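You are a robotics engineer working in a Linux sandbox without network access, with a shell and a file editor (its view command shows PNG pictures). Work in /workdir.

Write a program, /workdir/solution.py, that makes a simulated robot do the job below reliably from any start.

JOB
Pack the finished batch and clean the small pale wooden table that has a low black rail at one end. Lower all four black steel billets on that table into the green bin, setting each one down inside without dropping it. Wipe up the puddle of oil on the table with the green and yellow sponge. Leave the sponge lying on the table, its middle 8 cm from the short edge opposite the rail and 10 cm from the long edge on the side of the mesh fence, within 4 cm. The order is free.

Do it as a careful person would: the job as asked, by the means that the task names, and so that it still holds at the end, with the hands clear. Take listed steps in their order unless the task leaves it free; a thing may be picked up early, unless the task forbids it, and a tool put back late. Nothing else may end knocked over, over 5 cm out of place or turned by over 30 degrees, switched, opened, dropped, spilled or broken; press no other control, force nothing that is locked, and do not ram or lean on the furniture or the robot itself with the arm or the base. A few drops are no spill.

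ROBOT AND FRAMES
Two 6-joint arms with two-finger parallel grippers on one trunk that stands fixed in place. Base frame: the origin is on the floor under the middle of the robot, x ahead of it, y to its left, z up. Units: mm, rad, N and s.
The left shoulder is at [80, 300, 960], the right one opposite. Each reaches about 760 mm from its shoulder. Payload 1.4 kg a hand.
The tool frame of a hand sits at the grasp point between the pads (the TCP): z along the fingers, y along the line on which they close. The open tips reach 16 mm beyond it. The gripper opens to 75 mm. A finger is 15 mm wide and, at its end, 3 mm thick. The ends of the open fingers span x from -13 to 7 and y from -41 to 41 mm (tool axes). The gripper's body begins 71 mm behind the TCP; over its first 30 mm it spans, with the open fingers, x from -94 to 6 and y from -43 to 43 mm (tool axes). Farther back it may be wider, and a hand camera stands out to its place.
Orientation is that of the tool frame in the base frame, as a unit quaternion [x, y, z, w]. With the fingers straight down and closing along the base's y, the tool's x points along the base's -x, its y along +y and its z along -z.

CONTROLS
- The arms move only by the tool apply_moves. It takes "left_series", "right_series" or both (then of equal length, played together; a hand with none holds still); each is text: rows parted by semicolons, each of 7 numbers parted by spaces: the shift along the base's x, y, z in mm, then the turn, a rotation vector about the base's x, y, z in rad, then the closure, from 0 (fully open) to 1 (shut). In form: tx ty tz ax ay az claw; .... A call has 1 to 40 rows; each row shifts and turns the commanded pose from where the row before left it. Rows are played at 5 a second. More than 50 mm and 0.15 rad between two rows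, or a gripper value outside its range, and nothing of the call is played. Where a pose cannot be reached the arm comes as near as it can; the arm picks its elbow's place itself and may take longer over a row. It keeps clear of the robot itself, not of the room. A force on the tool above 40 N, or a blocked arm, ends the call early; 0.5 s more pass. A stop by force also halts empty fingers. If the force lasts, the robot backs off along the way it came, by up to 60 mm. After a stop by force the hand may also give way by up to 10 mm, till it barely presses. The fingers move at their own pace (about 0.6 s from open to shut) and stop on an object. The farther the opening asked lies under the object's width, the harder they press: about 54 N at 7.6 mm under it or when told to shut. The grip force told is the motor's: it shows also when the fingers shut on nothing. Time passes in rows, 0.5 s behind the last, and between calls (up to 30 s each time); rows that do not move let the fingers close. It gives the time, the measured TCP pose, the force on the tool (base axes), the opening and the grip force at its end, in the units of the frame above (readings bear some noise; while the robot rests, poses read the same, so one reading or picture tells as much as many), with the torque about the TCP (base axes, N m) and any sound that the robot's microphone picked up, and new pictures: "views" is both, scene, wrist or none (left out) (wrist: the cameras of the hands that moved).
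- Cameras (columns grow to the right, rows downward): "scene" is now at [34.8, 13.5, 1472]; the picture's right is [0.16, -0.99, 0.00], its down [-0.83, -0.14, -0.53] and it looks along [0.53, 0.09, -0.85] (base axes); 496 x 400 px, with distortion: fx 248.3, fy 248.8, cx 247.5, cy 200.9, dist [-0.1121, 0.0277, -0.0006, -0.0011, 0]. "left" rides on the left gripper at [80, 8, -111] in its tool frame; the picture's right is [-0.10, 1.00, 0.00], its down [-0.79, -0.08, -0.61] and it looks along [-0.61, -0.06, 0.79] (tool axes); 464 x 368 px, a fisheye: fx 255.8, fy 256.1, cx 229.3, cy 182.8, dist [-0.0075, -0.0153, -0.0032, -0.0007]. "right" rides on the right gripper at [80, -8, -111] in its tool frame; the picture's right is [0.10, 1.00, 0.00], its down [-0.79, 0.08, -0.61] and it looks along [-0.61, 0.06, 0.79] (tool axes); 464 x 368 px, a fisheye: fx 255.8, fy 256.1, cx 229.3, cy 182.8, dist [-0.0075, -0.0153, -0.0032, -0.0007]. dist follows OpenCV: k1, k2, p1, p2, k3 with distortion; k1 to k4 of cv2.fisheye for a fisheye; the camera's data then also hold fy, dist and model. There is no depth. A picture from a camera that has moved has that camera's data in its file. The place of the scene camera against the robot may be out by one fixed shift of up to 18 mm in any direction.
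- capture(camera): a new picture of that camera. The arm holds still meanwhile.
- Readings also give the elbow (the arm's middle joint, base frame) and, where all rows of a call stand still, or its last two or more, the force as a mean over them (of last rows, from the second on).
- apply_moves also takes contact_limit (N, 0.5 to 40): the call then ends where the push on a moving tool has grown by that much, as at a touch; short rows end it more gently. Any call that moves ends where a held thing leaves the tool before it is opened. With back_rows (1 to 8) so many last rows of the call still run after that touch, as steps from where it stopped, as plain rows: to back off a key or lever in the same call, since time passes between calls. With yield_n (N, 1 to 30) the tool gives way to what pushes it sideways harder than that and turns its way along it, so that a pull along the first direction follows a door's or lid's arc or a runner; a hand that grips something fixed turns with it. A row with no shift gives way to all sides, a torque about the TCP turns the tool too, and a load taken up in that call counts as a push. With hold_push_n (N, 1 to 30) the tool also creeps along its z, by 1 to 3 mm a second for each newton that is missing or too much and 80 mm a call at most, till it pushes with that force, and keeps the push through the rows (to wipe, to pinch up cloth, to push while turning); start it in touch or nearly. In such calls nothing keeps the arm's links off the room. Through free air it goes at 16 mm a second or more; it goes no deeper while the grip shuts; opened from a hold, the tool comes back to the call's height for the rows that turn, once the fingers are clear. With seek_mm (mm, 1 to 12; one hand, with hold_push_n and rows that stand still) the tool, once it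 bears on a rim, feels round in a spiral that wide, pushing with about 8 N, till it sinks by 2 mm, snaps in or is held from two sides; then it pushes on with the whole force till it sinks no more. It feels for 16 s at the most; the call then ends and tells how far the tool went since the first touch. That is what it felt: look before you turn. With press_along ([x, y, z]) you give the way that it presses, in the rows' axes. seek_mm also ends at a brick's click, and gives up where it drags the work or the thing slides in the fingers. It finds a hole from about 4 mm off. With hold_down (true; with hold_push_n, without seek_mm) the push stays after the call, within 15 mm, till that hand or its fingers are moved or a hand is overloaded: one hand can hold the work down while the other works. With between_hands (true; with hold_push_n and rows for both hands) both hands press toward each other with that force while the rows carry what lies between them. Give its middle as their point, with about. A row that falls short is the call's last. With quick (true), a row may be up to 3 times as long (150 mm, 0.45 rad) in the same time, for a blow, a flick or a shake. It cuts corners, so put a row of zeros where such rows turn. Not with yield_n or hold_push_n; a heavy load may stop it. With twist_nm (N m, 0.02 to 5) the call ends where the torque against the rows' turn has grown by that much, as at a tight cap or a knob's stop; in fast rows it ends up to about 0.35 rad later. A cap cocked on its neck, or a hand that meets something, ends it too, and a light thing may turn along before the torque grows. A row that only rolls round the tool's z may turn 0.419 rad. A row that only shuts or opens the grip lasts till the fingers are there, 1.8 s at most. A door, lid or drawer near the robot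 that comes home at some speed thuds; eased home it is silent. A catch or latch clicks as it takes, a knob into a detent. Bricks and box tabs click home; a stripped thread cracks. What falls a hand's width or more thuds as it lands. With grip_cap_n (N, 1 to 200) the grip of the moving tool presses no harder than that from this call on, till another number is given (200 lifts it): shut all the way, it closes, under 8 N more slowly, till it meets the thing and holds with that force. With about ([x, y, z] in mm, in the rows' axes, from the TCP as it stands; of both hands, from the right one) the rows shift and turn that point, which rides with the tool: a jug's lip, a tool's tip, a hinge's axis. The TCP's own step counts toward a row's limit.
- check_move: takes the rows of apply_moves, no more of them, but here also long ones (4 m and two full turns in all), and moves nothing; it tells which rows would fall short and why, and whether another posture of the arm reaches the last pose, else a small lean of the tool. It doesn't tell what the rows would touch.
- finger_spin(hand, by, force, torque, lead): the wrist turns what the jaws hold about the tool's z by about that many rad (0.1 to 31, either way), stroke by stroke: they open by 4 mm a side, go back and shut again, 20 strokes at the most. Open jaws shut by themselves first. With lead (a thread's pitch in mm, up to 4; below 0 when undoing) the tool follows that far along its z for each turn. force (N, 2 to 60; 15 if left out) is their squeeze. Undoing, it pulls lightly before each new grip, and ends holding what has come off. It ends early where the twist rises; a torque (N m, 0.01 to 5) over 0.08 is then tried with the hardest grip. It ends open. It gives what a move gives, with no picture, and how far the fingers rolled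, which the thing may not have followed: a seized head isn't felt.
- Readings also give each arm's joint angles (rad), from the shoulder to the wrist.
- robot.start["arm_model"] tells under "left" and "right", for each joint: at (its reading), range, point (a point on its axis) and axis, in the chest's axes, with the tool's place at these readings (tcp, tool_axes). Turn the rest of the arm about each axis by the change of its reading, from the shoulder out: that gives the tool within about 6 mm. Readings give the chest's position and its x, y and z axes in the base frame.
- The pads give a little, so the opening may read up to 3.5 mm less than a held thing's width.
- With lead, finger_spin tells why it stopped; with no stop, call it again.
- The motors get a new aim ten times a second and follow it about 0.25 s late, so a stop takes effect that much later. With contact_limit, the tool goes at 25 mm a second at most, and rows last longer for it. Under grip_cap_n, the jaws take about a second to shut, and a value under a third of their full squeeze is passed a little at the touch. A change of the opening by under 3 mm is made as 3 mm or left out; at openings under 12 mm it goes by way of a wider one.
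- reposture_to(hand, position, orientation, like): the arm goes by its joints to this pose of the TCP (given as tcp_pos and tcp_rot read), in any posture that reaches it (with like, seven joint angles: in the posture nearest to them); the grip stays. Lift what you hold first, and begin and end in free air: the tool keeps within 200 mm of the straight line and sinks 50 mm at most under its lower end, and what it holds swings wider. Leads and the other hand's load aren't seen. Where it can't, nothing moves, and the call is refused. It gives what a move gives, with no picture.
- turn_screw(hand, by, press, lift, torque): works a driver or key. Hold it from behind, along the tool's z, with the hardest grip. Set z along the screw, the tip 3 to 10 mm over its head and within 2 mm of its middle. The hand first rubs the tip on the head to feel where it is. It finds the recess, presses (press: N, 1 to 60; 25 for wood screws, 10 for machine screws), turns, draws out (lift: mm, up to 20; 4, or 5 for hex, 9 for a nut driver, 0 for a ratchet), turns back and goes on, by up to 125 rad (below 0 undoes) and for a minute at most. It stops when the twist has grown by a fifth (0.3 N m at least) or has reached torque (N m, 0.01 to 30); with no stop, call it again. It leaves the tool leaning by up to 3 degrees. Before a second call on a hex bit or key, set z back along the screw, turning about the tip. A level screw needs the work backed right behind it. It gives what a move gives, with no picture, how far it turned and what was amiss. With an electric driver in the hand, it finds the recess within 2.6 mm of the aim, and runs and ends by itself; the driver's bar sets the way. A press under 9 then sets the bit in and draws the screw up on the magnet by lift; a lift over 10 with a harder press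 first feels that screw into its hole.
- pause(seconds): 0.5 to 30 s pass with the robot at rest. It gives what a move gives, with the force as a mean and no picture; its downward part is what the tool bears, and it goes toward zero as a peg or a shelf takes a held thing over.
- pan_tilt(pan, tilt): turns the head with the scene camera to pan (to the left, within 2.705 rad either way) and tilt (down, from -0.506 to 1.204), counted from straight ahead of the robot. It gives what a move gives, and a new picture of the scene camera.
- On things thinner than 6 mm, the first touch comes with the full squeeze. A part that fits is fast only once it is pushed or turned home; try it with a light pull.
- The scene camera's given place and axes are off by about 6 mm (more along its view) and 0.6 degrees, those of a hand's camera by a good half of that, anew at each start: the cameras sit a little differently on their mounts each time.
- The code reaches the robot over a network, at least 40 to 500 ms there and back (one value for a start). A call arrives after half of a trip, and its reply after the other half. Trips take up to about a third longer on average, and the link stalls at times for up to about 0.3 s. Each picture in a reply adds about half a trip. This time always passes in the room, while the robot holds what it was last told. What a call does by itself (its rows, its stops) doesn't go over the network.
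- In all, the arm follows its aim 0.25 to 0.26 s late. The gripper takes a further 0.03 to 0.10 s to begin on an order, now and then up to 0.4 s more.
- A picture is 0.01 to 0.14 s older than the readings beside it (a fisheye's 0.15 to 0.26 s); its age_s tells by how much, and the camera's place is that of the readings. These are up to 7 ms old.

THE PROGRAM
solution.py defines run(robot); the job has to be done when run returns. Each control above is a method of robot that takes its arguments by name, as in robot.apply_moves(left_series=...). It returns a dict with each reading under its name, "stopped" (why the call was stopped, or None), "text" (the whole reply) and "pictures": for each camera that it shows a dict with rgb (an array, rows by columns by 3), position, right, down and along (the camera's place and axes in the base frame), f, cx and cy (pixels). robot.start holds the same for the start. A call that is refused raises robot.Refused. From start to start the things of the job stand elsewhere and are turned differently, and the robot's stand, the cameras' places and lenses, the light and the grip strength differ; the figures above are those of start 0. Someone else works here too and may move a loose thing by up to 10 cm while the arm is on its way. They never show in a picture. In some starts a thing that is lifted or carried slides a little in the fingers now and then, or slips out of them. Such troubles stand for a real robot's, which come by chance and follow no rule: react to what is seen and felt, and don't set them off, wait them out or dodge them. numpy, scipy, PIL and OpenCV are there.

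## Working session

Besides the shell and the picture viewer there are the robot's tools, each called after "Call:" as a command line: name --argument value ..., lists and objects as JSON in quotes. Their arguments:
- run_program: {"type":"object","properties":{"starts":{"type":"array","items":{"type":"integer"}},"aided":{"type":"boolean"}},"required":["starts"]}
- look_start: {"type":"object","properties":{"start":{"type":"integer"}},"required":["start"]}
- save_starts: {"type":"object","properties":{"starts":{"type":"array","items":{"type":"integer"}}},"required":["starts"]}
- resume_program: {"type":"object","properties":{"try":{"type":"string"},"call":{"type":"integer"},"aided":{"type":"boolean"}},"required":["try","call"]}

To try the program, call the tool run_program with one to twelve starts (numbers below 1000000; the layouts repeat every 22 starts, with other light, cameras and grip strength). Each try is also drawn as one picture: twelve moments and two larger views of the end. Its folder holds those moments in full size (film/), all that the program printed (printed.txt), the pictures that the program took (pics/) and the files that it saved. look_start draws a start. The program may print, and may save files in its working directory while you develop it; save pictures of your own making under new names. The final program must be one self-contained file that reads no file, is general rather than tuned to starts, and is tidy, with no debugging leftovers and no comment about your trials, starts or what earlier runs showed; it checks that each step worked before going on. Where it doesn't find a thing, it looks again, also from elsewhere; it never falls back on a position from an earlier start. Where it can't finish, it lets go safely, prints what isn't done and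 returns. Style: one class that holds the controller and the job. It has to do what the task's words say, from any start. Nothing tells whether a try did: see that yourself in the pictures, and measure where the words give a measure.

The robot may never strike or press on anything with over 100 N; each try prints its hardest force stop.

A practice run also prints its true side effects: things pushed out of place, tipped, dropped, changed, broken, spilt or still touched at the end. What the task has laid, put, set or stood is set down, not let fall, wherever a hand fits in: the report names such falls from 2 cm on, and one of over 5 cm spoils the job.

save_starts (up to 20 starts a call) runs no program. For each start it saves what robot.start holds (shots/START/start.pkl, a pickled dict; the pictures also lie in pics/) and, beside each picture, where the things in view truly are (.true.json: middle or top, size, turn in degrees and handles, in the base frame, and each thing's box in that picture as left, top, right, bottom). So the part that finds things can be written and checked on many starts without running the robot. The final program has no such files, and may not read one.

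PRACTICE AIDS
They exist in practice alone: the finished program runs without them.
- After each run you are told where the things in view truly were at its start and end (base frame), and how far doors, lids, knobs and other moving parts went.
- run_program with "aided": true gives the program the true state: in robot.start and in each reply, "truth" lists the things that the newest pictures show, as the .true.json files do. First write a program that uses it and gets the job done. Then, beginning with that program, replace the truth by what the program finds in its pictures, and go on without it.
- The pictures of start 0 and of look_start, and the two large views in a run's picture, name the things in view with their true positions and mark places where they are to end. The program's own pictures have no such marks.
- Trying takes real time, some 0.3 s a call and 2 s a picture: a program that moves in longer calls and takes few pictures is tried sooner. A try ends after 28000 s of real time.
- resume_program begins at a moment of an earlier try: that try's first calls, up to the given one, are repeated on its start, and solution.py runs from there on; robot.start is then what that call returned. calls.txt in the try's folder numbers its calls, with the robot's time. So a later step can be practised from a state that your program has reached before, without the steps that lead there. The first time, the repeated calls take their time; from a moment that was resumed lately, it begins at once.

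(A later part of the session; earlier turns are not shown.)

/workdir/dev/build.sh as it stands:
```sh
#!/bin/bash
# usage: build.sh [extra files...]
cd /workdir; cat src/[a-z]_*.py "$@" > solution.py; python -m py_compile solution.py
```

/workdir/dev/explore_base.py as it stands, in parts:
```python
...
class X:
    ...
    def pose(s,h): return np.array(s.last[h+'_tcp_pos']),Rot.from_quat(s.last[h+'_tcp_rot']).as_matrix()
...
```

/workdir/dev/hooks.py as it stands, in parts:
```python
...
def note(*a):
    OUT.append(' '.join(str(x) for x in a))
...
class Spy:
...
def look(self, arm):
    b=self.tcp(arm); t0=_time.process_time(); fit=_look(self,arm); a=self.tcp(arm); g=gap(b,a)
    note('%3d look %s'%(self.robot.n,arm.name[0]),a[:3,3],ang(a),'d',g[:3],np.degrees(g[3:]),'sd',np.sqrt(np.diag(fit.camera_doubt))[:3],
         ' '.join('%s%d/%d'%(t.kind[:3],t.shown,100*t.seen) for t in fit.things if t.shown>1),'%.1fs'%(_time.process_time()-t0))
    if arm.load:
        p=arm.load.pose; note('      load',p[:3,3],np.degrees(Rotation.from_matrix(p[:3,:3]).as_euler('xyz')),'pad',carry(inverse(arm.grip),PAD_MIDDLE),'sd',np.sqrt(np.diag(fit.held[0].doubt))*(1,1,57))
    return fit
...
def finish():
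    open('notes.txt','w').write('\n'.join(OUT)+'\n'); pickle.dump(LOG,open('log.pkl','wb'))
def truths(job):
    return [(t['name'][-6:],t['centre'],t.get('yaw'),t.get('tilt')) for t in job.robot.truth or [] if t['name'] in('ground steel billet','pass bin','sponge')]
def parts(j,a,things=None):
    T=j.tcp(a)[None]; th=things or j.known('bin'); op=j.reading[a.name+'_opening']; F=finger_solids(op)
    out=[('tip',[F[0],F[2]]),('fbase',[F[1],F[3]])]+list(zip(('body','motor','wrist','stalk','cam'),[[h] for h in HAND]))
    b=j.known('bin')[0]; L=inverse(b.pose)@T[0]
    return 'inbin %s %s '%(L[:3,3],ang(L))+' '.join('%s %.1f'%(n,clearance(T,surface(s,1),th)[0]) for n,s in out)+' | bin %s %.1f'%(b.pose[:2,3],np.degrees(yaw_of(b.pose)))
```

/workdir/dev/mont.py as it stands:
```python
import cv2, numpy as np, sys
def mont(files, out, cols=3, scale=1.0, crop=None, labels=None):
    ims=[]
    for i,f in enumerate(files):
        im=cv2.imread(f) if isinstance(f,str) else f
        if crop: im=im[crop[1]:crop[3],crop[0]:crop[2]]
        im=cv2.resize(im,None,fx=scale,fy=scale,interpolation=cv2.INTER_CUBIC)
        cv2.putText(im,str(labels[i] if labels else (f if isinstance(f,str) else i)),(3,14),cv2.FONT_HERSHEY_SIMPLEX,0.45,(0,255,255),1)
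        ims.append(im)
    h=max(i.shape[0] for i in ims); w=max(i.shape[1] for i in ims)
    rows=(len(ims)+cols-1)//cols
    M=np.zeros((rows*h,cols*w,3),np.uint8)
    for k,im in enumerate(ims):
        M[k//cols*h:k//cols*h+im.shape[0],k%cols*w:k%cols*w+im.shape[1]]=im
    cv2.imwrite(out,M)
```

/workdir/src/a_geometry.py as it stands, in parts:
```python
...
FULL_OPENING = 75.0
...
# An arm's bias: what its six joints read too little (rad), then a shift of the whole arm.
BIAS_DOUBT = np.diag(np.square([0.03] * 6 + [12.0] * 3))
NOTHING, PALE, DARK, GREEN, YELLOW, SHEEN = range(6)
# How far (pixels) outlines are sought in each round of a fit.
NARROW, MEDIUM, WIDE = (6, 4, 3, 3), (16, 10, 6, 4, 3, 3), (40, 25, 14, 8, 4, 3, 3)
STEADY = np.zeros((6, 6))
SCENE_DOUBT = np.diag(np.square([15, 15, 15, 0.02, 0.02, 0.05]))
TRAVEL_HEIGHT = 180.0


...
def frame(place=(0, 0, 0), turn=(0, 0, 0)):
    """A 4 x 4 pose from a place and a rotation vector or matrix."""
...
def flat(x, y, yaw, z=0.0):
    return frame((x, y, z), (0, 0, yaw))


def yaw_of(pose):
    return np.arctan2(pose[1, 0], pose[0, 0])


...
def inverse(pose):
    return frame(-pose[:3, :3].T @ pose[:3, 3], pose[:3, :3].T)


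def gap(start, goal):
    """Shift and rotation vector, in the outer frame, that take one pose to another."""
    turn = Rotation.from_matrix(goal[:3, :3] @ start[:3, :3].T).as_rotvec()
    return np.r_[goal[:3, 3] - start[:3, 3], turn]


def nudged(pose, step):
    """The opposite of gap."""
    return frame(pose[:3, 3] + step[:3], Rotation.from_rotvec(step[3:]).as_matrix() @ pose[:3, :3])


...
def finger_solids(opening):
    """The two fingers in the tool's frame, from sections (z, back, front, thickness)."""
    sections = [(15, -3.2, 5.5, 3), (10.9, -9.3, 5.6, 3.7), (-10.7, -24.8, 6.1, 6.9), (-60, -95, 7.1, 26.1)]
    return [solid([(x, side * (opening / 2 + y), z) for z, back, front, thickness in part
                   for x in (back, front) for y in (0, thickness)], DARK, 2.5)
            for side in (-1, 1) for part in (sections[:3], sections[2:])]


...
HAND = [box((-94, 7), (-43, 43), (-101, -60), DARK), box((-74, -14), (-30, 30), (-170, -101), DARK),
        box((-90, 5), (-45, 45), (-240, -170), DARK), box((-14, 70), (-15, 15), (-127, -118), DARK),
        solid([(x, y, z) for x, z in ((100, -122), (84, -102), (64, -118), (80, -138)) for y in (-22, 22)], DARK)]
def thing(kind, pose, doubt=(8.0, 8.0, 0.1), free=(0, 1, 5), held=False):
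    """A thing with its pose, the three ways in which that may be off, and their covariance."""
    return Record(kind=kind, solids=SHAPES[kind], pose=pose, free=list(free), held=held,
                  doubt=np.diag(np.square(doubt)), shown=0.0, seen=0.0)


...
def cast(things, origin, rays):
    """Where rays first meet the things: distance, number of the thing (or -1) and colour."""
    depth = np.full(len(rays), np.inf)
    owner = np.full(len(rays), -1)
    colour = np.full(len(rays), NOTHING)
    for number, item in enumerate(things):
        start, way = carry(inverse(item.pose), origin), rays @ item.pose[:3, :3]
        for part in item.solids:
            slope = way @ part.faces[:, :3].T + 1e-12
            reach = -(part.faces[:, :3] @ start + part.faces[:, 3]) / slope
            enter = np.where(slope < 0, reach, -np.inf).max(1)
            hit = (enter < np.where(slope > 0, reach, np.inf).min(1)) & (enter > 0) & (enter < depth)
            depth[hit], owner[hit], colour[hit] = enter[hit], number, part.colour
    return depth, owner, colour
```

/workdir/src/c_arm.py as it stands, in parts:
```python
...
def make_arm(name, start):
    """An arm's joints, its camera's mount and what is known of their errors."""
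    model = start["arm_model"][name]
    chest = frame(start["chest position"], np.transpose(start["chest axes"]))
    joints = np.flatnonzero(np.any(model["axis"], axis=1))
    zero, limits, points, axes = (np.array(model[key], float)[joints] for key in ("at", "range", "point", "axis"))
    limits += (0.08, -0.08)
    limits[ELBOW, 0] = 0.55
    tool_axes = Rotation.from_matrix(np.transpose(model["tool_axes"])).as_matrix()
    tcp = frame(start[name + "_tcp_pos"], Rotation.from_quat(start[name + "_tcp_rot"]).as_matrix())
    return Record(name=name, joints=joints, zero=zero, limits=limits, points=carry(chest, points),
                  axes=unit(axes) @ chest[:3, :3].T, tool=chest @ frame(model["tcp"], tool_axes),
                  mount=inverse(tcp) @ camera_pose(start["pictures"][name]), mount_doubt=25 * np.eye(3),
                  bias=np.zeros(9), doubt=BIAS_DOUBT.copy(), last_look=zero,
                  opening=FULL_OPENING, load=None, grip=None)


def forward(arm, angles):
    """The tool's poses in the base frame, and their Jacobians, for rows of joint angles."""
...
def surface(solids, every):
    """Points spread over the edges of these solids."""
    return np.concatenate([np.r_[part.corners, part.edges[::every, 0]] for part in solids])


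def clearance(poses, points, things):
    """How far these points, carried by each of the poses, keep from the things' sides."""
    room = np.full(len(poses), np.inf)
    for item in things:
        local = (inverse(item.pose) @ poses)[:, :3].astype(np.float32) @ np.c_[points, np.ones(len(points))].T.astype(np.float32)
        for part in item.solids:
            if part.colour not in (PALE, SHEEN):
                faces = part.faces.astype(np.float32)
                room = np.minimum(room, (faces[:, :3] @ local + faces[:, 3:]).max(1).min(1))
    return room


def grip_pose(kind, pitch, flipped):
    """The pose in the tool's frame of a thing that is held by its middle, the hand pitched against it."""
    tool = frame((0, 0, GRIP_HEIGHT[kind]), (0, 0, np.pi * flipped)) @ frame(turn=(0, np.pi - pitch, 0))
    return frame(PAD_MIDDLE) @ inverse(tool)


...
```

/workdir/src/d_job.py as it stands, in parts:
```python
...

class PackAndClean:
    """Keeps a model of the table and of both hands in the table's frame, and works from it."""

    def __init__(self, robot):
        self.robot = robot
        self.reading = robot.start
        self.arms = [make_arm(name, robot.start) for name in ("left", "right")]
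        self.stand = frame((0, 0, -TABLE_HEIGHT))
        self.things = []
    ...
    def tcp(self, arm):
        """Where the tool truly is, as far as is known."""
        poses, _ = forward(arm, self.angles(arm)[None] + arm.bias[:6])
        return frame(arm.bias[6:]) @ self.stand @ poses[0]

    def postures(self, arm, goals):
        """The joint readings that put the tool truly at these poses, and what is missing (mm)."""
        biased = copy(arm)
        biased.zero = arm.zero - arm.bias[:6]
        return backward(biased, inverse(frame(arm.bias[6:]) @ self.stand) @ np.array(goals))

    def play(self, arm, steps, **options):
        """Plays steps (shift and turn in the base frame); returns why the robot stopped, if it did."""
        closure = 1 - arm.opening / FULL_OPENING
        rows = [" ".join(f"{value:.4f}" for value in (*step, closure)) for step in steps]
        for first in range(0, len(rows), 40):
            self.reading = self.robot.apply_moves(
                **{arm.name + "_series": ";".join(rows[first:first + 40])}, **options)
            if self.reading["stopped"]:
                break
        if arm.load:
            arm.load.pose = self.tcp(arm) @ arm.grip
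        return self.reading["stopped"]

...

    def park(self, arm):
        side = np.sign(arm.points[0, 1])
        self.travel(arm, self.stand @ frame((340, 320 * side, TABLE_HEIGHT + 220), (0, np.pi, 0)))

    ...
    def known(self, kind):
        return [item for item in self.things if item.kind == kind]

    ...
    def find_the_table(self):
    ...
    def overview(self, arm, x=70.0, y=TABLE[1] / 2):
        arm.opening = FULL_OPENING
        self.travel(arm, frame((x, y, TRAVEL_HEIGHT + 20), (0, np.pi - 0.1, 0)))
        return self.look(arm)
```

```bash
cd /workdir && python - <<'E'
exec(open('dev/lib.py').read())
np.set_printoptions(precision=3,suppress=True)
S=pickle.load(open('shots/0/start.pkl','rb'))
m=S['arm_model']['left']
for k in m: print(k,np.array(m[k]).tolist())
L=pickle.load(open('runs/006_start0/log.pkl','rb'))
for n,k,r in L[1:]:
    if 'out of reach' in r['text']:
        print([x for x in r.keys()]); print(r['text'][:700]); break
L=pickle.load(open('runs/008_start0/log.pkl','rb'))
a=make_arm('left',S)
print(max(np.linalg.norm(forward(a,np.array(r['left_joint angles'])[a.joints][None])[0][0][:3,3]-r['left_tcp_pos']) for n,k,r in L[1:] if 'left_tcp_pos' in r))
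for n,k,r in L[1:8]: print(n,list(r.keys()))
E
cut -c1-210 runs/008_start0/notes.txt | head -40
```

```text
at [0.00506, 0.46548, 0.0, 1.627, 1.04737, 1.57097, -0.00332]
range [[-2.58309, 3.01942], [-1.53589, 2.05949], [0.0, 0.0], [0.03491, 3.05433], [-1.53589, 1.53589], [0.03491, 3.10669], [-2.05949, 2.05949]]
point [[60.0, 300.0, -40.9], [80.0, 299.9, 0.0], [80.0, 299.9, 0.0], [198.5, 299.3, 235.9], [440.8, 298.1, 165.8], [480.4, 297.9, 91.9], [441.0, 298.1, 56.5]]
axis [[0.0, 0.0, -1.0], [0.005, 1.0, 0.0], [0.0, 0.0, 0.0], [0.005, 1.0, 0.0], [0.005, 1.0, 0.0], [1.0, -0.005, 0.0018], [-0.0018, -0.0001, 1.0]]
slides [False, False, False, False, False, False, False]
tcp [397.2, 298.5, -74.5]
tool_axes [[-1.0, 0.0083, -0.0018], [0.0083, 1.0, 0.0001], [0.0018, 0.0001, -1.0]]
['stopped', 'text', 'time', 'left_tcp_pos', 'left_tcp_rot', 'left_contact_force', 'left_ft_torque', 'left_opening', 'left_grasp_force', 'left_joint angles', 'left_elbow', 'left hand out of reach, approached as far as the arm can', 'right_tcp_pos', 'right_tcp_rot', 'right_contact_force', 'right_ft_torque', 'right_opening', 'right_grasp_force', 'right_joint angles', 'right_elbow', "left joints allow a turn about the tool's z of", 'chest position', 'chest axes', 'head pan, tilt', 'truth', 'pictures']
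time: 58.7
left_tcp_pos: [308.5, 30.2, 800.3]
left_tcp_rot: [-0.02, 0.973, -0.024, 0.23]
left_contact_force: [0.2, -0.5, 2.8]
left_ft_torque: [0.04, 0.02, -0.04]
left_opening: 56.0
left_grasp_force: 0.1
left_joint angles: [0.885, 0.398, 0.0, 2.128, 0.279, 1.899, 0.871]
left_elbow: [137.1, 204.9, 1203.0]
left hand out of reach, approached as far as the arm can: row 6 (row 6: the arm would meet the robot's body; short by 7.0 mm and 0.0 rad)
right_tcp_pos: [339.8, -320.0, 939.8]
right_tcp_rot: [0.002, 1.0, -0.001, -0.004]
right_contact_force: [2.7, -0.2, 0.9]
right_ft_torque: [-0.02, 0.02, -0.06]
right_opening: 74.9
right_grasp_force: 0.0
right_joint angles: [-0.059, 0.218, 0.0, 1.744, 1.189, 1
1.0441036306745586
apply_moves ['stopped', 'text', 'time', 'left_tcp_pos', 'left_tcp_rot', 'left_contact_force', 'left_ft_torque', 'left_opening', 'left_grasp_force', 'left_joint angles', 'left_elbow', 'right_tcp_pos', 'right_tcp_rot', 'right_contact_force', 'right_ft_torque', 'right_opening', 'right_grasp_force', 'right_joint angles', 'right_elbow', "left joints allow a turn about the tool's z of", 'chest position', 'chest axes', 'head pan, tilt', 'truth', 'pictures']
apply_moves ['stopped', 'text', 'time', 'left_tcp_pos', 'left_tcp_rot', 'left_contact_force', 'left_ft_torque', 'left_opening', 'left_grasp_force', 'left_joint angles', 'left_elbow', 'right_tcp_pos', 'right_tcp_rot', 'right_contact_force', 'right_ft_torque', 'right_opening', 'right_grasp_force', 'right_joint angles', 'right_elbow', "right joints allow a turn about the tool's z of", 'chest position', 'chest axes', 'head pan, tilt', 'truth', 'pictures']
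pan_tilt ['stopped', 'text', 'time', 'left_tcp_pos', 'left_tcp_rot', 'left_contact_force', 'left_ft_torque', 'left_opening', 'left_grasp_force', 'left_joint angles', 'left_elbow', 'right_tcp_pos', 'right_tcp_rot', 'right_contact_force', 'right_ft_torque', 'right_opening', 'right_grasp_force', 'right_joint angles', 'right_elbow', 'chest position', 'chest axes', 'head pan, tilt', 'truth', 'pictures']
apply_moves ['stopped', 'text', 'time', 'left_tcp_pos', 'left_tcp_rot', 'left_contact_force', 'left_ft_torque', 'left_opening', 'left_grasp_force', 'left_joint angles', 'left_elbow', 'right_tcp_pos', 'right_tcp_rot', 'right_contact_force', 'right_ft_torque', 'right_opening', 'right_grasp_force', 'right_joint angles', 'right_elbow', "left joints allow a turn about the tool's z of", 'chest position', 'chest axes', 'head pan, tilt', 'truth', 'pictures']
capture ['stopped', 'text', 'taken', 'truth', 'pictures']
apply_moves ['stopped', 'text', 'time', 'left_tcp_pos', 'left_tcp_rot', 'left_contact_force', 'left_ft_torque', 'left_opening', 'left_grasp_force', 'left_joint angles', 'left_elbow', 'right_tcp_pos', 'right_tcp_rot', 'right_contact_force', 'right_ft_torque', 'right_opening', 'right_grasp_force', 'right_joint angles', 'right_elbow', "left joints allow a turn about the tool's z of", 'chest position', 'chest axes', 'head pan, tilt', 'truth', 'pictures']
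capture ['stopped', 'text', 'taken', 'truth', 'pictures']
  1 go l [340. 320. 220.] [ 0.  0. -0.] off [ 1.  -1.4 -1.1] [0.1 0.3 0. ] F [ 4.3 -0.5  1.3] op 74.9 el 1.75 t 2.2
  2 go r [ 340. -320.  220.] [ 0.  0. -0.] off [ 0.1  0.7 -0.7] [-0.1  0.7 -0.1] F [3.6 1.4 1.2] op 74.9 el 1.74 t 4.6
  4 go l [ 70.  174.2 200. ] [ 5.7  0.  -0. ] off [0.1 2.2 4.1] [-0.6 -0.3  0. ] F [-2.5  4.8 -0.5] op 74.9 el 1.45 t 13.4
  5 look l [ 63.5 190.4 195.3] [ 7.8  2.4 -2.2] d [-6.6 13.9 -8.8] [ 2.9 -1.8 -2.3] sd [1.3 1.3 0.9] tab120/96 bin104/98 spo31/99 bil29/99 bil52/7 bil50/99 bil52/99 1.2s
  6 go l [120. 200. 200.] [ 5.7  0.  -0. ] off [-1.6 -0.3 -0.1] [ 0.3 -0.7  0.2] F [-7.3  3.9 -2.5] op 74.9 el 1.24 t 17.1
  7 look l [117.1 199.  200.6] [ 6.8  0.2 -0.1] d [-1.3 -0.7  0.7] [-0.1 -0.3 -0.3] sd [0.8 0.9 0.5] tab63/99 bin133/93 spo68/99 bil18/99 bil51/99 bil47/99 bil40/99 0.2s
PROBE -51 -10 10 0 (0, -30, 0)
  8 go l [232.6 255.6 168.5] [10.   0.  -0.2] off [ 0.8 -1.5  1.3] [ 0.1  0.1 -0.1] F [ 0.2 -0.5  0.5] op 44.1 el 0.90 t 20.5
  9 look l [233.6 253.8 170.8] [ 9.7  0.1 -0.7] d [ 0.2 -0.3  0.9] [-0.   0.2 -0.4] sd [0.8 0.8 0.3] tab48/79 bin219/97 spo86/99 bil7/99 0.2s
 10 go l [232.1 254.9  78.5] [10.  0.  0.] off [ 2.4 -1.2  4.1] [-0.1 -0.3 -0.7] F [-1.6  0.1  0.5] op 44.1 el 1.16 t 24.5
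 11 look l [235.5 253.8  82. ] [10.4 -0.3 -0.6] d [ 0.9  0.1 -0.7] [-0.3 -0.2  0.1] sd [0.7 0.6 0.2] tab26/99 bin204/92 spo46/96 0.2s
 12 go l [232.1 255.3  28.5] [10.   0.  -0.3] off [-0.6  0.3 -1.1] [0.  0.3 0.1] F [-2.3 -0.1  1.9] op 44.1 el 1.22 t 28.3
 13 look l [230.7 256.1  27.5] [ 9.3  0.1 -0.1] d [-0.8  0.6 -0. ] [0.1 0.4 0. ] sd [0.7 0.7 0.5] tab9/99 bin113/96 spo18/99 0.1s
  at    inbin [-55.4  -8.9  27.5] [9.3 0.1 0. ] tip 30.3 fbase 12.6 body 17.8 motor 32.1 wrist 69.8 stalk 11.0 cam 22.9 | bin [286.2 264.9] -0.1
 14 go l [230.7 241.1  27.5] [ 9.3  0.1 -0.1] off [-0.5  2.9 -3.4] [-0.2  0.1  0.3] F [-5.5  3.6  0.9] op 44.1 el 1.18 t 31.8
 15 look l [231.8 245.6  24.8] [ 9.2 -0.3  0.5] d [1.6 1.6 0.6] [-0.1  0.   0.4] sd [1.  0.9 0.5] tab8/99 bin107/96 spo23/99 0.1s
  push  inbin [-53.8 -19.4  24.8] [ 9.2 -0.3  0.5] tip 19.7 fbase 2.2 body 7.3 motor 22.1 wrist 67.0 stalk 8.9 cam 20.9 | bin [285.6 265. ] -0.0 [-5.5  3.6  0.9] [('ss bin', [530.0, 80.0, 782.0], 90.0, 0)]
 16 go l [231.8 230.6  24.8] [ 9.2 -0.3  0.5] off [1.6 3.2 1.2] [0.4 0.1 0.3] F [-5.8  4.4  1. ] op 43.8 el 1.11 t 35.2
 17 look l [232.7 234.6  25.9] [8.9 0.1 1. ] d [-0.7  0.8  0. ] [-0.   0.2  0.1] sd [1.2 1.  0.5] tab7/99 bin106/96 spo29/98 0.2s
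  push  inbin [-52.5 -24.3  25.9] [ 8.9  0.1 -0.2] tip 15.0 fbase -1.8 body 2.3 motor 16.5 wrist 68.4 stalk 9.8 cam 19.3 | bin [284.8 260. ] 1.2 [-5.8  4.4  1. ] [('ss bin', [530.0, 75.0, 782.0], 91.0, 0)]
 18 go l [230.8 248.9  38.5] [10.   0.   1.2] off [ -6.2  -5.5 -10.4] [ 0.2  1.2 -0.2] F [ 4.9 -3.3 -1.7] op 44.1 el 1.20 t 38.0
 19 go l [230.8 248.9 168.5] [10.   0.   1.2] off [ 0.1  0.  -4.2] [-0.1  0.1 -0.1] F [ 0.1 -0.4 -2.7] op 44.1 el 0.94 t 40.8
PROBE -51 10 12 0 (0, 30, 0)
 20 go l [230.2 268.9 168.4] [12.   0.   1.2] off [ 2.8 -0.7  4.4] [-0.3 -0.1 -0.1] F [ 6.1 -3.4  0.6] op 44.1 el 1.06 t 42.4
 21 look l [231.1 265.2 171.9] [12.  -0.2  0.6] d [-1.8 -2.9 -0.9] [ 0.1  0.1 -0.5] sd [1.  1.  0.4] tab52/84 bin191/97 spo62/99 0.1s
 22 go l [230.2 268.7  78.4] [12.   0.   0.8] off [ 2.2 -1.7 13.1] [-0.7 -1.6  0. ] F [-1.5 -0.8  1.5] op 44.1 el 1.32 t 46.4
 23 look l [233.2 267.1  92.5] [14.2 -1.1  0.6] d [0.7 0.1 1.1] [-0.3 -0.6 -0.2] sd [0.9 0.7 0.2] tab5/99 bin198/82 spo36/95 0.8s
 24 go l [230.6 267.6  28.4] [12.   0.   1.3] off [-2.7  2.7 -3.3] [ 0.6  0.7 -0.2] F [-5.2  1.6  1.7] op 44.1 el 1.33 t 51.3
 25 look l [227.8 270.3  25.1] [11.1  0.7  1.2] d [-0.  0. -0.] [0.1 0.2 0.2] sd [0.8 0.7 0.5] tab11/99 bin117/93 spo8/99 0.1s
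  at    inbin [-56.7  12.5  25.1] [11.1  0.7  0.1] tip 26.8 fbase 9.8 body 14.9 motor 29.8 wrist 65.8 stalk 7.9 cam 27.5 | bin [284.7 258.8] 1.1
 26 go l [227.8 285.3  25.1] [11.1  0.7  1.2] off [ 1.7 -7.3 -3.5] [-0.5 -0.1  0.3] F [ 5.  -4.   0.7] op 43.8 el 1.36 t 54.7
 27 look l [228.9 277.2  21.4] [11.1  0.2  1.5] d [-0.6 -0.8 -0.2] [0.  0.2 0.1] sd [1.4 0.7 0.5] tab12/91 bin117/93 spo3/99 0.1s
  push  inbin [-55.3  19.7  21.4] [11.1  0.2  0.5] tip 19.5 fbase 2.1 body 7.1 motor 21.6 wrist 62.5 stalk 4.9 cam 25.9 | bin [284.6 258.5] 1.0 [ 5.  -4.   0.7] [('ss bin', [530.0, 75.0, 782.0], 91.0, 0)]
 28 go l [228.9 292.2  21.4] [11.1  0.2  1.5] off [ 1.1 -1.7  0.2] [-0.2  0.  -0.5] F [ 5.4 -5.3  0.5] op 43.8 el 1.39 t 58.0
 29 look l [231.1 289.7  22.4] [11.2 -0.   1. ] d [ 1.  -0.9  0.8] [-0.1 -0.2 -0. ] sd [1.9 1.  1.7] tab9/99 bin114/41 1.0s
  push  inbin [-50.8  28.8  22.4] [11.2 -0.   0.8] tip 10.3 fbase -1.9 body -1.9 motor 11.7 wrist 63.6 stalk 5.0 cam 21.6 | bin [282.  261.1] 0.2 [ 5.4 -5.3  0.5] [('ss bin', [530.0, 83.0, 782.0], 91.0, 0)]
 30 go l [227.5 270.9  38.4] [12.   0.   0.2] off [ -6.2  12.7 -10.8] [1.1 1.4 0.5] F [ 0.3  0.  -2.9] op 44.1 el 1.40 t 62.0
 31 go l [227.5 270.9 168.4] [12.   0.   0.2] off [ 3.4 -0.8  1.9] [ 0.1 -0.2 -0. ] F [-0.6  0.4 -1.8] op 44.1 el 1.09 t 64.8
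PROBE -45 0 22 0 (0, 0, -24)
 32 go l [232.5 260.9 167.7] [22.  -0.   0.2] off [ 0.9 -1.1  3.2] [-0.1 -0.1  0. ] F [ 5.1 -2.6  0.5] op 44.1 el 1.32 t 66.5
```

```bash
cd /workdir && python - <<'E'
import re
p='src/a_geometry.py'; s=open(p).read()
s=s.replace('''BIAS_DOUBT = np.diag(np.square([0.03] * 6 + [12.0] * 3))
''','''BIAS_DOUBT = np.diag(np.square([0.03] * 6 + [12.0] * 3))
# How far (rad) friction makes each joint trail its command.
FRICTION = np.array([0.003, 0.010, 0.006, 0.004, 0.004, 0.004])
# The plane of the base frame behind which the robot lets no part of a hand go at table height.
TRUNK_FRONT = 170.0
''')
s=s.replace('''TRAVEL_HEIGHT = 180.0
''','''TRAVEL_HEIGHT = 185.0
''')
s=s.replace('''def yaw_of(pose):''','''def raised(pose, lift):
    return frame((0, 0, lift)) @ pose


def yaw_of(pose):''')
open(p,'w').write(s)

p='src/b_vision.py'; s=open(p).read()
s=s.replace('''        for number, item in enumerate(things):
            rows = owner == number
''','''        for number, item in enumerate(things):
            rows = (owner == number) & (window <= max(MEDIUM) or item.held)
''')
open(p,'w').write(s)

p='src/c_arm.py'; s=open(p).read()
s=s.replace('''bias=np.zeros(9), doubt=BIAS_DOUBT.copy(), last_look=zero,''','''bias=np.zeros(9), doubt=BIAS_DOUBT.copy(), last_look=zero, lag=np.zeros(6),''')
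a=s.index('def clearance('); b=s.index('def grip_pose(')
s=s[:a]+'''def hand_points(opening):
    return np.r_[surface(HAND, 3), surface(finger_solids(opening), 4)]


def clearances(poses, points, things):
    """How far these points, carried by each of the poses, keep from each solid of the things."""
    points = np.c_[points, np.ones(len(points))].T.astype(np.float32)
    rooms = [np.full(len(poses), 100.0)]
    for item in things:
        local = (inverse(item.pose) @ poses).astype(np.float32) @ points
        rooms += [(part.faces.astype(np.float32) @ local).max(1).min(1)
                  for part in item.solids if part.colour not in (PALE, SHEEN)]
    return np.array(rooms)


def tightest(rooms):
    """A smooth minimum down the rows, so that the best choice keeps evenly clear of everything."""
    return -1.5 * np.log(np.exp(-np.clip(rooms, -100, 100) / 1.5).sum(0))


'''+s[b:]
open(p,'w').write(s)

p='src/d_job.py'; s=open(p).read()
a=s.index('    def play('); b=s.index('    def park(')
s=s[:a]+'''    def play(self, arm, steps):
        """Plays steps (shift and turn in the base frame) to their end, or raises a Setback."""
        closure = 1 - arm.opening / FULL_OPENING
        rows = [" ".join(f"{value:.4f}" for value in (*step, closure)) for step in steps]
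        for first in range(0, len(rows), 40):
            self.reading = self.robot.apply_moves(**{arm.name + "_series": ";".join(rows[first:first + 40])})
            if arm.load:
                arm.load.pose = self.tcp(arm) @ arm.grip
            if self.reading["stopped"] or "out of reach" in self.reading["text"]:
                arm.lag = np.zeros(6)
                raise Setback(f"the {arm.name} hand stopped: {self.reading['stopped'] or 'out of reach'}")

    def go(self, arm, *goals, pace=30.0):
        """Moves the tool along straight lines, by at most pace mm a row, leading each joint by its friction."""
        path = [self.tcp(arm)]
        for goal in goals:
            start, way = path[-1], gap(path[-1], goal)
            count = int(1.6 * max(np.linalg.norm(way[:3]) / pace, np.linalg.norm(way[3:]) / 0.12)) + 1
            path += [nudged(start, way * (1 - np.cos(np.pi * k / count)) / 2) for k in range(1, count + 1)]
        angles = np.r_[[self.angles(arm)], self.postures(arm, path[1:])[0]]
        lags = [arm.lag]
        for change in np.diff(angles, axis=0):
            lags.append(np.clip(lags[-1] + 5 * change, -FRICTION, FRICTION))
        poses, _ = forward(arm, angles + lags)
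        steps = []
        for step in map(gap, poses, poses[1:]):
            parts = int(max(np.linalg.norm(step[:3]) / 48, np.linalg.norm(step[3:]) / 0.14)) + 1
            steps += [step / parts] * parts
        self.play(arm, steps + [np.zeros(6)])
        arm.lag = np.clip(lags[-1] + 0.5 * (angles[-1] - self.angles(arm)), -FRICTION, FRICTION)

    def miss(self, arm, goal):
        way = gap(self.tcp(arm), goal)
        return max(np.linalg.norm(way[:3]), 100 * np.linalg.norm(way[3:]))

    def settle(self, arm, goal, within=2.0):
        """Takes out what the soft joints left over."""
        for _ in range(3):
            if self.miss(arm, goal) > within:
                self.go(arm, goal, pace=8)

    def travel(self, arm, goal):
        """Goes up, across above everything on the table, and down to the goal."""
        here = self.tcp(arm)
        height = max(TRAVEL_HEIGHT, goal[2, 3])
        corners = [raised(pose, height - pose[2, 3]) for pose in (here, goal) if pose[2, 3] < height - 15]
        self.go(arm, *corners, goal, pace=30 if arm.load else 42)

    def set_opening(self, arm, opening):
        arm.opening = opening
        self.play(arm, np.zeros((4, 6)))
        return self.reading[arm.name + "_opening"]

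'''+s[b:]
s=s.replace('''class PackAndClean:''','''class Setback(Exception):
    """A step did not go as planned."""


class PackAndClean:''')
open(p,'w').write(s)

p='dev/hooks.py'; s=open(p).read()
s=s.replace("clearance(T,surface(s,1),th)[0]","clearances(T,surface(s,1),th).min()")
open(p,'w').write(s)
E
cat > dev/e5.py <<'E'
def run(robot):
    j=PackAndClean(Spy(robot))
    try:
        for a in j.arms: j.park(a)
        j.find_the_table()
        a=j.arms[0]
        j.overview(a); j.overview(a,60,240)
        b=sorted(j.known('billet'),key=lambda t:t.pose[1,3])[1]
        grip=grip_pose('billet',np.radians(16),abs(yaw_of(b.pose))>1.5)
        G=lambda z: raised(b.pose@inverse(grip),z)
        a.opening=56; j.travel(a,G(100)); j.look(a)
        j.go(a,G(35),pace=15); j.look(a)
        j.go(a,G(0),pace=8); j.look(a); j.settle(a,G(0))
        note('open',j.set_opening(a,0),j.reading['left_grasp_force'])
        j.things=[t for t in j.things if t is not b]
        a.load=b; a.grip=inverse(j.tcp(a))@b.pose; a.grip[1,3]=0; rest=b.pose.copy()
        j.look(a)
        for k in range(5):
            j.go(a,raised(j.tcp(a),6),pace=8)
        j.look(a); note(truths(j))
        H=lambda z,x=30: frame((x,0,z))@rest@inverse(a.grip)
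        j.go(a,H(150)); j.look(a); note(truths(j))
        j.go(a,H(45),pace=15); j.look(a)
        j.go(a,H(10),pace=8); j.look(a)
        for k in range(6):
            j.go(a,raised(j.tcp(a),-5),pace=8); note('down',k,a.load.pose[:3,3])
            if k in(2,5): j.look(a); note(truths(j))
        j.set_opening(a,46); j.things.append(thing('billet',flat(*b.pose[:2,3],yaw_of(b.pose)))); a.load=None
        note('opened',j.tcp(a)[:3,3]); j.look(a); note(truths(j))
        j.park(a)
    finally: finish()
E
dev/build.sh dev/hooks.py dev/e5.py
```

```text
(no output)
```

Call:
run_program --starts '[0,1]' --aided true

```text
start 0: the program ran to its end; ended at 71 s after 38 calls; force stops 0; side effects: sponge was laid on the spill, not wiped over it; picture: runs/010_start0/film.png
truly, at the start (base frame, mm): ground steel billet middle [319.0, -117.0, 736.0], turned 90.0 degrees; pass bin middle [530.0, 80.0, 782.0], turned 90.0 degrees; ground steel billet middle [321.0, -41.0, 736.0], turned 90.0 degrees; ground steel billet middle [316.0, 36.0, 736.0], turned 90.0 degrees; ground steel billet middle [306.0, 143.0, 736.0], turned 90.0 degrees; sponge middle [460.0, -110.0, 736.0]; billet table top [455.0, -12.0, 720.0], turned 90.0 degrees; short T-handle hex key middle [631.0, -458.0, 902.0], turned 125.0 degrees; bent T-handle hex key middle [687.0, -460.0, 872.0], turned 110.0 degrees; crumpled white rag middle [608.0, -525.0, 1040.0], its own corners [[645.0, -573.0, 1012.0], [654.0, -511.0, 1016.0], [584.0, -498.0, 1012.0], [573.0, -541.0, 1018.0]], 43% lying open; spare clamp jaw middle [581.0, -472.0, 1141.0], turned 88.0 degrees; long T-handle hex key middle [759.0, -453.0, 827.0], turned 102.0 degrees; spare clamp jaw middle [611.0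, -515.0, 1156.0], turned 98.0 degrees
truly, at the end (base frame, mm): ground steel billet middle [319.0, -117.0, 736.0], turned 90.0 degrees; pass bin middle [531.0, 81.0, 782.0], turned 90.0 degrees; ground steel billet middle [346.0, -35.0, 736.0], turned 90.0 degrees; ground steel billet middle [316.0, 36.0, 736.0], turned 90.0 degrees; ground steel billet middle [306.0, 143.0, 736.0], turned 90.0 degrees; sponge middle [460.0, -110.0, 736.0]; billet table top [455.0, -12.0, 720.0], turned 90.0 degrees; short T-handle hex key middle [631.0, -458.0, 902.0], turned 125.0 degrees; spare clamp jaw middle [581.0, -472.0, 1141.0], turned 88.0 degrees; crumpled white rag middle [608.0, -525.0, 1040.0], its own corners [[645.0, -573.0, 1012.0], [654.0, -511.0, 1016.0], [584.0, -498.0, 1012.0], [573.0, -541.0, 1018.0]], 43% lying open; bent T-handle hex key middle [687.0, -460.0, 872.0], turned 110.0 degrees; spare clamp jaw middle [611.0, -515.0, 1156.0], turned 98.0 degrees; spare clamp jaw middle [592.0, -560.0, 1152.0], turned 125.0 degrees

start 1: the program ran to its end; ended at 59 s after 38 calls; force stops 0; side effects: sponge was laid on the spill, not wiped over it; picture: runs/010_start1/film.png
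truly, at the start (base frame, mm): ground steel billet middle [319.0, -117.0, 736.0], turned 90.0 degrees; pass bin middle [530.0, 80.0, 782.0], turned 90.0 degrees; ground steel billet middle [321.0, -41.0, 736.0], turned 90.0 degrees; ground steel billet middle [316.0, 36.0, 736.0], turned 90.0 degrees; ground steel billet middle [306.0, 143.0, 736.0], turned 90.0 degrees; sponge middle [460.0, -110.0, 736.0]; billet table top [455.0, -12.0, 720.0], turned 90.0 degrees; short T-handle hex key middle [631.0, -458.0, 902.0], turned 125.0 degrees; bent T-handle hex key middle [687.0, -460.0, 872.0], turned 110.0 degrees; crumpled white rag middle [608.0, -525.0, 1040.0], its own corners [[645.0, -573.0, 1012.0], [654.0, -511.0, 1016.0], [584.0, -498.0, 1012.0], [573.0, -541.0, 1018.0]], 43% lying open; spare clamp jaw middle [581.0, -472.0, 1141.0], turned 88.0 degrees; long T-handle hex key middle [759.0, -453.0, 827.0], turned 102.0 degrees; spare clamp jaw middle [611.0, -515.0, 1156.0], turned 98.0 degrees; spare clamp jaw middle [592.0, -560.0, 1152.0], turned 125.0 degrees
truly, at the end (base frame, mm): ground steel billet middle [319.0, -117.0, 736.0], turned 90.0 degrees; pass bin middle [532.0, 81.0, 782.0], turned 90.0 degrees; ground steel billet middle [345.0, -31.0, 736.0], turned 90.0 degrees; ground steel billet middle [316.0, 36.0, 736.0], turned 90.0 degrees; ground steel billet middle [306.0, 143.0, 736.0], turned 90.0 degrees; sponge middle [460.0, -110.0, 736.0]; billet table top [455.0, -12.0, 720.0], turned 90.0 degrees; short T-handle hex key middle [631.0, -458.0, 902.0], turned 125.0 degrees; spare clamp jaw middle [581.0, -472.0, 1141.0], turned 88.0 degrees; crumpled white rag middle [608.0, -525.0, 1040.0], its own corners [[645.0, -573.0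, 1012.0], [654.0, -511.0, 1016.0], [584.0, -498.0, 1012.0], [573.0, -541.0, 1018.0]], 43% lying open; bent T-handle hex key middle [687.0, -460.0, 872.0], turned 110.0 degrees; spare clamp jaw middle [611.0, -515.0, 1156.0], turned 98.0 degrees; spare clamp jaw middle [592.0, -560.0, 1152.0], turned 125.0 degrees
```

```bash
cd /workdir && cut -c1-215 runs/010_start0/notes.txt | grep -v "^\[('" ; grep "^\[('" runs/010_start0/notes.txt | cut -c1-330; python dev/mont.py 2>/dev/null; python - <<'E'
import sys,glob; sys.path.insert(0,'/workdir/dev')
from mont import mont
f=sorted(glob.glob('/workdir/runs/010_start0/v*.jpg')); print(len(f))
mont(f[2:14],'/workdir/dev/m0.png',4,0.7,labels=[x[-8:] for x in f[2:14]])
E
```

```text
  1 go l [340. 320. 220.] [ 0.  0. -0.] off [ 0.2 -0.8 -0.3] [ 0.1 -0.   0. ] F [ 4.9 -0.6  1.5] op 74.9 el 1.75 t 2.1
  2 go r [ 340. -320.  220.] [ 0.  0. -0.] off [-0.2  0.5  0.9] [-0.1  0.1 -0.1] F [3.9 1.4 1.3] op 74.9 el 1.75 t 4.5
  4 go l [ 70.  174.2 205. ] [ 5.7  0.  -0. ] off [0.1 1.8 1. ] [-0.3  0.4 -0. ] F [-1.7  3.8 -0.1] op 74.9 el 1.42 t 12.8
  5 look l [ 63.6 189.4 199.7] [ 7.   2.8 -2.4] d [-6.5 13.3 -6.2] [ 3.  -1.7 -2.4] sd [1.4 1.3 0.9] tab118/99 bin102/96 spo32/97 bil29/99 bil52/98 bil49/99 bil51/99 0.4s
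  6 go l [ 60. 240. 205.] [ 5.7  0.  -0. ] off [-0.4  0.2 -0.1] [ 0.3 -0.3 -0. ] F [ 1.7 -3.5  0.3] op 74.9 el 1.65 t 15.5
  7 look l [ 59.1 239.3 205.5] [ 6.2  0.3 -0.2] d [-0.5 -1.   0.6] [-0.  -0.1 -0.2] sd [1.2 1.  0.8] tab119/99 bin69/97 spo31/99 bil30/99 bil51/99 bil46/99 bil49/99 0.2s
  8 go l [ 73.3 144.2 123.2] [16.   0.   0.2] off [-1.3 -0.1  0.2] [-0.6  0.  -0.3] F [0.7 0.  2.1] op 56.0 el 1.58 t 19.0
  9 look l [ 73.7 146.1 121.9] [15.9 -0.3  0. ] d [ 1.7  2.  -1.5] [0.3 0.  0.2] sd [0.7 0.8 0.6] tab73/95 bin82/96 spo53/98 bil28/99 bil65/93 bil64/99 bil65/96 0.2s
 10 go l [ 73.  144.2  58.2] [16.   0.   0.2] off [ 0.3  0.2 -1.7] [0.3 0.2 0.1] F [-0.2  0.7  2.2] op 56.0 el 1.65 t 22.5
 11 look l [ 74.  145.1  56.3] [15.7  0.2  0.3] d [ 0.7  0.6 -0.2] [-0.1  0.1 -0. ] sd [0.3 0.6 0.4] tab107/99 bin77/99 spo15/99 bil27/85 bil69/94 bil58/99 bil72/94 0.1s
 12 go l [ 72.8 144.1  23.2] [16.   0.   0.2] off [-1.   0.9 -1.2] [0.1 0.3 0.1] F [-0.3  0.1  2.2] op 56.0 el 1.68 t 25.9
 13 look l [ 72.7 145.3  21.8] [15.8  0.1  0.3] d [ 0.8  0.3 -0.1] [-0. -0. -0.] sd [0.2 0.6 0.4] tab105/97 bin61/97 bil21/95 bil54/84 bil50/98 bil57/84 0.1s
open 32.9 54.0
 15 look l [ 73.1 144.9  21.4] [15.9  0.1  0.3] d [ 0.3 -0.4  0.3] [-0.1 -0.   0. ] sd [0.2 0.6 0.4] tab104/96 bin63/94 bil21/76 bil61/89 bil55/96 bil27/70 0.4s
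      load [ 77.4 145.    0.2] [-0.1 -0.6  0.2] pad [-0.3 -0.  15. ] sd [1.4 2.3 3.8]
 16 go l [ 73.1 144.9  27.4] [15.9  0.1  0.3] off [ 0.2 -0.3 -4.8] [-0.  -0.   0.1] F [-1.3  2.4 -4.4] op 32.9 el 1.68 t 31.4
 17 go l [ 73.3 144.7  28.6] [15.9  0.   0.4] off [-0.5  1.2 -5.3] [0.3 0.1 0. ] F [ 2.4 -2.  -7.2] op 32.9 el 1.68 t 33.0
 18 go l [ 72.8 145.9  29.3] [15.9  0.3  0.4] off [-2.2  3.6 -5.4] [0.8 0.5 0. ] F [ 3.1 -3.1 -8.1] op 32.9 el 1.68 t 34.6
 19 go l [ 70.5 149.5  29.9] [15.4  1.2  0.4] off [-3.5  4.6 -4.8] [1.1 0.8 0.1] F [ 3.2 -3.  -9.2] op 32.9 el 1.68 t 36.2
 20 go l [ 67.1 154.1  31.1] [14.6  2.3  0.5] off [-4.3  5.8 -2. ] [1.2 0.9 0. ] F [-1.   1.7 -7.9] op 32.9 el 1.68 t 37.8
 21 look l [ 61.4 159.9  27.6] [13.6  3.6  0.4] d [-1.4  0.  -1.6] [ 0.1  0.1 -0.1] sd [0.3 0.7 0.5] tab107/97 bin18/90 bil30/92 bil54/86 bil53/99 bil27/74 0.2s
      load [ 64.7 161.3   6.4] [3.4 1.8 0.4] pad [-0.2 -0.  14.9] sd [1.2 2.2 3.6]
 22 go l [102.9 144.1 171.1] [15.4  0.2  0.2] off [ 0.7 -2.  -4.7] [0.8 1.1 0.1] F [-0.9  0.  -8.5] op 32.9 el 1.27 t 41.6
 23 look l [100.2 141.2 166. ] [14.2  1.3 -0. ] d [-3.5 -0.9 -0.4] [ 0.3  0.1 -0.3] sd [0.7 1.  0.6] tab61/99 bin105/95 spo39/96 bil19/99 bil43/99 bil56/99 bil28/90 0.2s
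      load [102.5 141.7 144.5] [1.1 3.5 0. ] pad [ 0.4 -0.  15.3] sd [1.1 2.2 3.4]
 24 go l [103.3 144.1  66.4] [17.6  0.2  0.3] off [-5.5  2.2  8.2] [-0.3 -0.  -0.2] F [ 0.7 -0.5 -6. ] op 32.9 el 1.58 t 45.9
 25 look l [100.7 148.1  75.2] [17.6 -0.3  0.5] d [2.8 1.9 0.6] [-0.2  0.1  0.4] sd [0.6 0.7 0.4] tab52/99 bin104/98 spo38/95 bil22/99 bil60/91 bil72/99 bil29/84 0.2s
      load [104.  148.1  53. ] [-0.5  1.3  0.4] pad [ 0.4 -0.  16.1] sd [1.1 2.1 3.3]
 26 go l [103.1 144.1  32.1] [18.8  0.2  0.3] off [-3.6  5.  -3.4] [0.1 0.4 0.1] F [ 0.6  0.  -5.9] op 32.9 el 1.63 t 49.7
 27 look l [ 99.4 149.   28.5] [18.4  0.2  0.2] d [-0.1 -0.1 -0.2] [-0.1  0.  -0.2] sd [0.4 0.6 0.3] tab51/98 bin81/94 spo11/99 bil16/70 bil74/89 bil74/94 bil29/81 0.3s
      load [102.7 149.1   5.1] [0.  2.1 0.1] pad [ 0.2 -0.  17.4] sd [0.8 1.2 1.8]
 28 go l [ 99.4 149.   23.5] [18.4  0.2  0.2] off [-2.1  1.8 -1. ] [ 0.3  0.1 -0.1] F [ 0.7 -0.3 -4.8] op 32.9 el 1.65 t 52.3
down 0 [100.6 151.   -0.9]
 29 go l [ 97.3 150.8  17.5] [18.3  0.5  0.1] off [-0.5  0.6  3.8] [0.1 0.1 0. ] F [ 0.1  1.2 -1.5] op 32.9 el 1.65 t 53.9
down 1 [100.1 151.7  -2.1]
 30 go l [ 96.8 151.4  16.3] [18.2  0.6  0.1] off [0. 0. 5.] [0. 0. 0.] F [-0.4  2.3  0.3] op 32.9 el 1.65 t 55.5
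down 2 [100.1 151.7  -2.1]
 31 look l [ 97.5 150.8  22.6] [18.3  0.4  0.1] d [ 0.7 -0.6  1.4] [-0.2 -0.1 -0. ] sd [0.3 0.6 0.3] tab50/98 bin71/99 spo5/99 bil17/94 bil74/88 bil74/95 bil30/70 0.2s
      load [100.9 151.   -0.9] [0.2 2.2 0. ] pad [ 0.1 -0.  17.5] sd [1.1 2.1 3.2]
 32 go l [ 97.5 150.8  17.6] [18.3  0.4  0.1] off [ 0.2 -0.   5. ] [ 0.  -0.  -0.2] F [0.6 1.2 3.4] op 32.9 el 1.65 t 58.0
down 3 [101.  150.9  -0.9]
 33 go l [ 97.7 150.8  17.6] [18.3  0.4 -0.2] off [ 0.2 -0.2  4.6] [-0. -0. -0.] F [-2.   2.8  3.9] op 32.9 el 1.65 t 59.6
down 4 [101.2 150.7  -1.2]
 34 go l [ 97.8 150.6  17.3] [18.4  0.4 -0.2] off [ 0.  -0.6  5. ] [-0.1  0.  -0.1] F [-1.5  1.8  6.5] op 32.9 el 1.65 t 61.1
down 5 [101.2 150.1  -1.2]
 35 look l [ 97.7 150.6  22.5] [18.4  0.3 -0.3] d [-0.2  0.6  0.2] [ 0.1 -0.  -0.1] sd [0.3 0.6 0.3] tab50/98 bin71/99 spo3/99 bil16/88 bil74/89 bil74/97 bil30/77 0.1s
      load [101.  150.7  -1. ] [ 0.1  2.2 -0.4] pad [ 0.1 -0.  17.5] sd [1.1 2.1 3.2]
opened [103.4 144.2  19.9]
 37 look l [104.7 144.3  20.2] [20.1 -1.  -0.2] d [1.3 0.1 0.3] [-0.1 -0.2  0.1] sd [0.5 0.6 0.3] tab46/98 bin64/99 spo9/99 bil10/90 bil73/86 bil72/98 bil46/93 0.2s
 38 go l [106.9 493.3 223.6] [ 0.   0.  -0.1] off [ 6.9 -6.3 -2.7] [-1.2 -1.3  0.9] F [-3.1 -0.3 -1.4] op 45.8 el 1.71 t 70.4
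[('billet', [319.0, -117.0, 736.0], 90.0, 0), ('ss bin', [530.0, 80.0, 782.0], 90.0, 0), ('billet', [309.0, -25.0, 742.0], 90.0, 4), ('billet', [316.0, 36.0, 736.0], 90.0, 0), ('billet', [306.0, 143.0, 736.0], 90.0, 0), ('sponge', [460.0, -110.0, 736.0], None, None)]
[('billet', [319.0, -117.0, 736.0], 90.0, 0), ('ss bin', [530.0, 80.0, 782.0], 90.0, 0), ('billet', [347.0, -43.0, 881.0], 90.0, 2), ('billet', [316.0, 36.0, 736.0], 90.0, 0), ('billet', [306.0, 143.0, 736.0], 90.0, 0), ('sponge', [460.0, -110.0, 736.0], None, None)]
[('billet', [319.0, -117.0, 736.0], 90.0, 0), ('ss bin', [530.0, 80.0, 782.0], 90.0, 0), ('billet', [346.0, -34.0, 738.0], 90.0, 2), ('billet', [316.0, 36.0, 736.0], 90.0, 0), ('billet', [306.0, 143.0, 736.0], 90.0, 0), ('sponge', [460.0, -110.0, 736.0], None, None)]
[('billet', [319.0, -117.0, 736.0], 90.0, 0), ('ss bin', [530.0, 80.0, 782.0], 90.0, 0), ('billet', [346.0, -35.0, 738.0], 90.0, 2), ('billet', [316.0, 36.0, 736.0], 90.0, 0), ('billet', [306.0, 143.0, 736.0], 90.0, 0), ('sponge', [460.0, -110.0, 736.0], None, None)]
[('billet', [319.0, -117.0, 736.0], 90.0, 0), ('ss bin', [530.0, 80.0, 782.0], 90.0, 0), ('billet', [346.0, -35.0, 736.0], 90.0, 0), ('billet', [316.0, 36.0, 736.0], 90.0, 0), ('billet', [306.0, 143.0, 736.0], 90.0, 0), ('sponge', [460.0, -110.0, 736.0], None, None)]
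14
```

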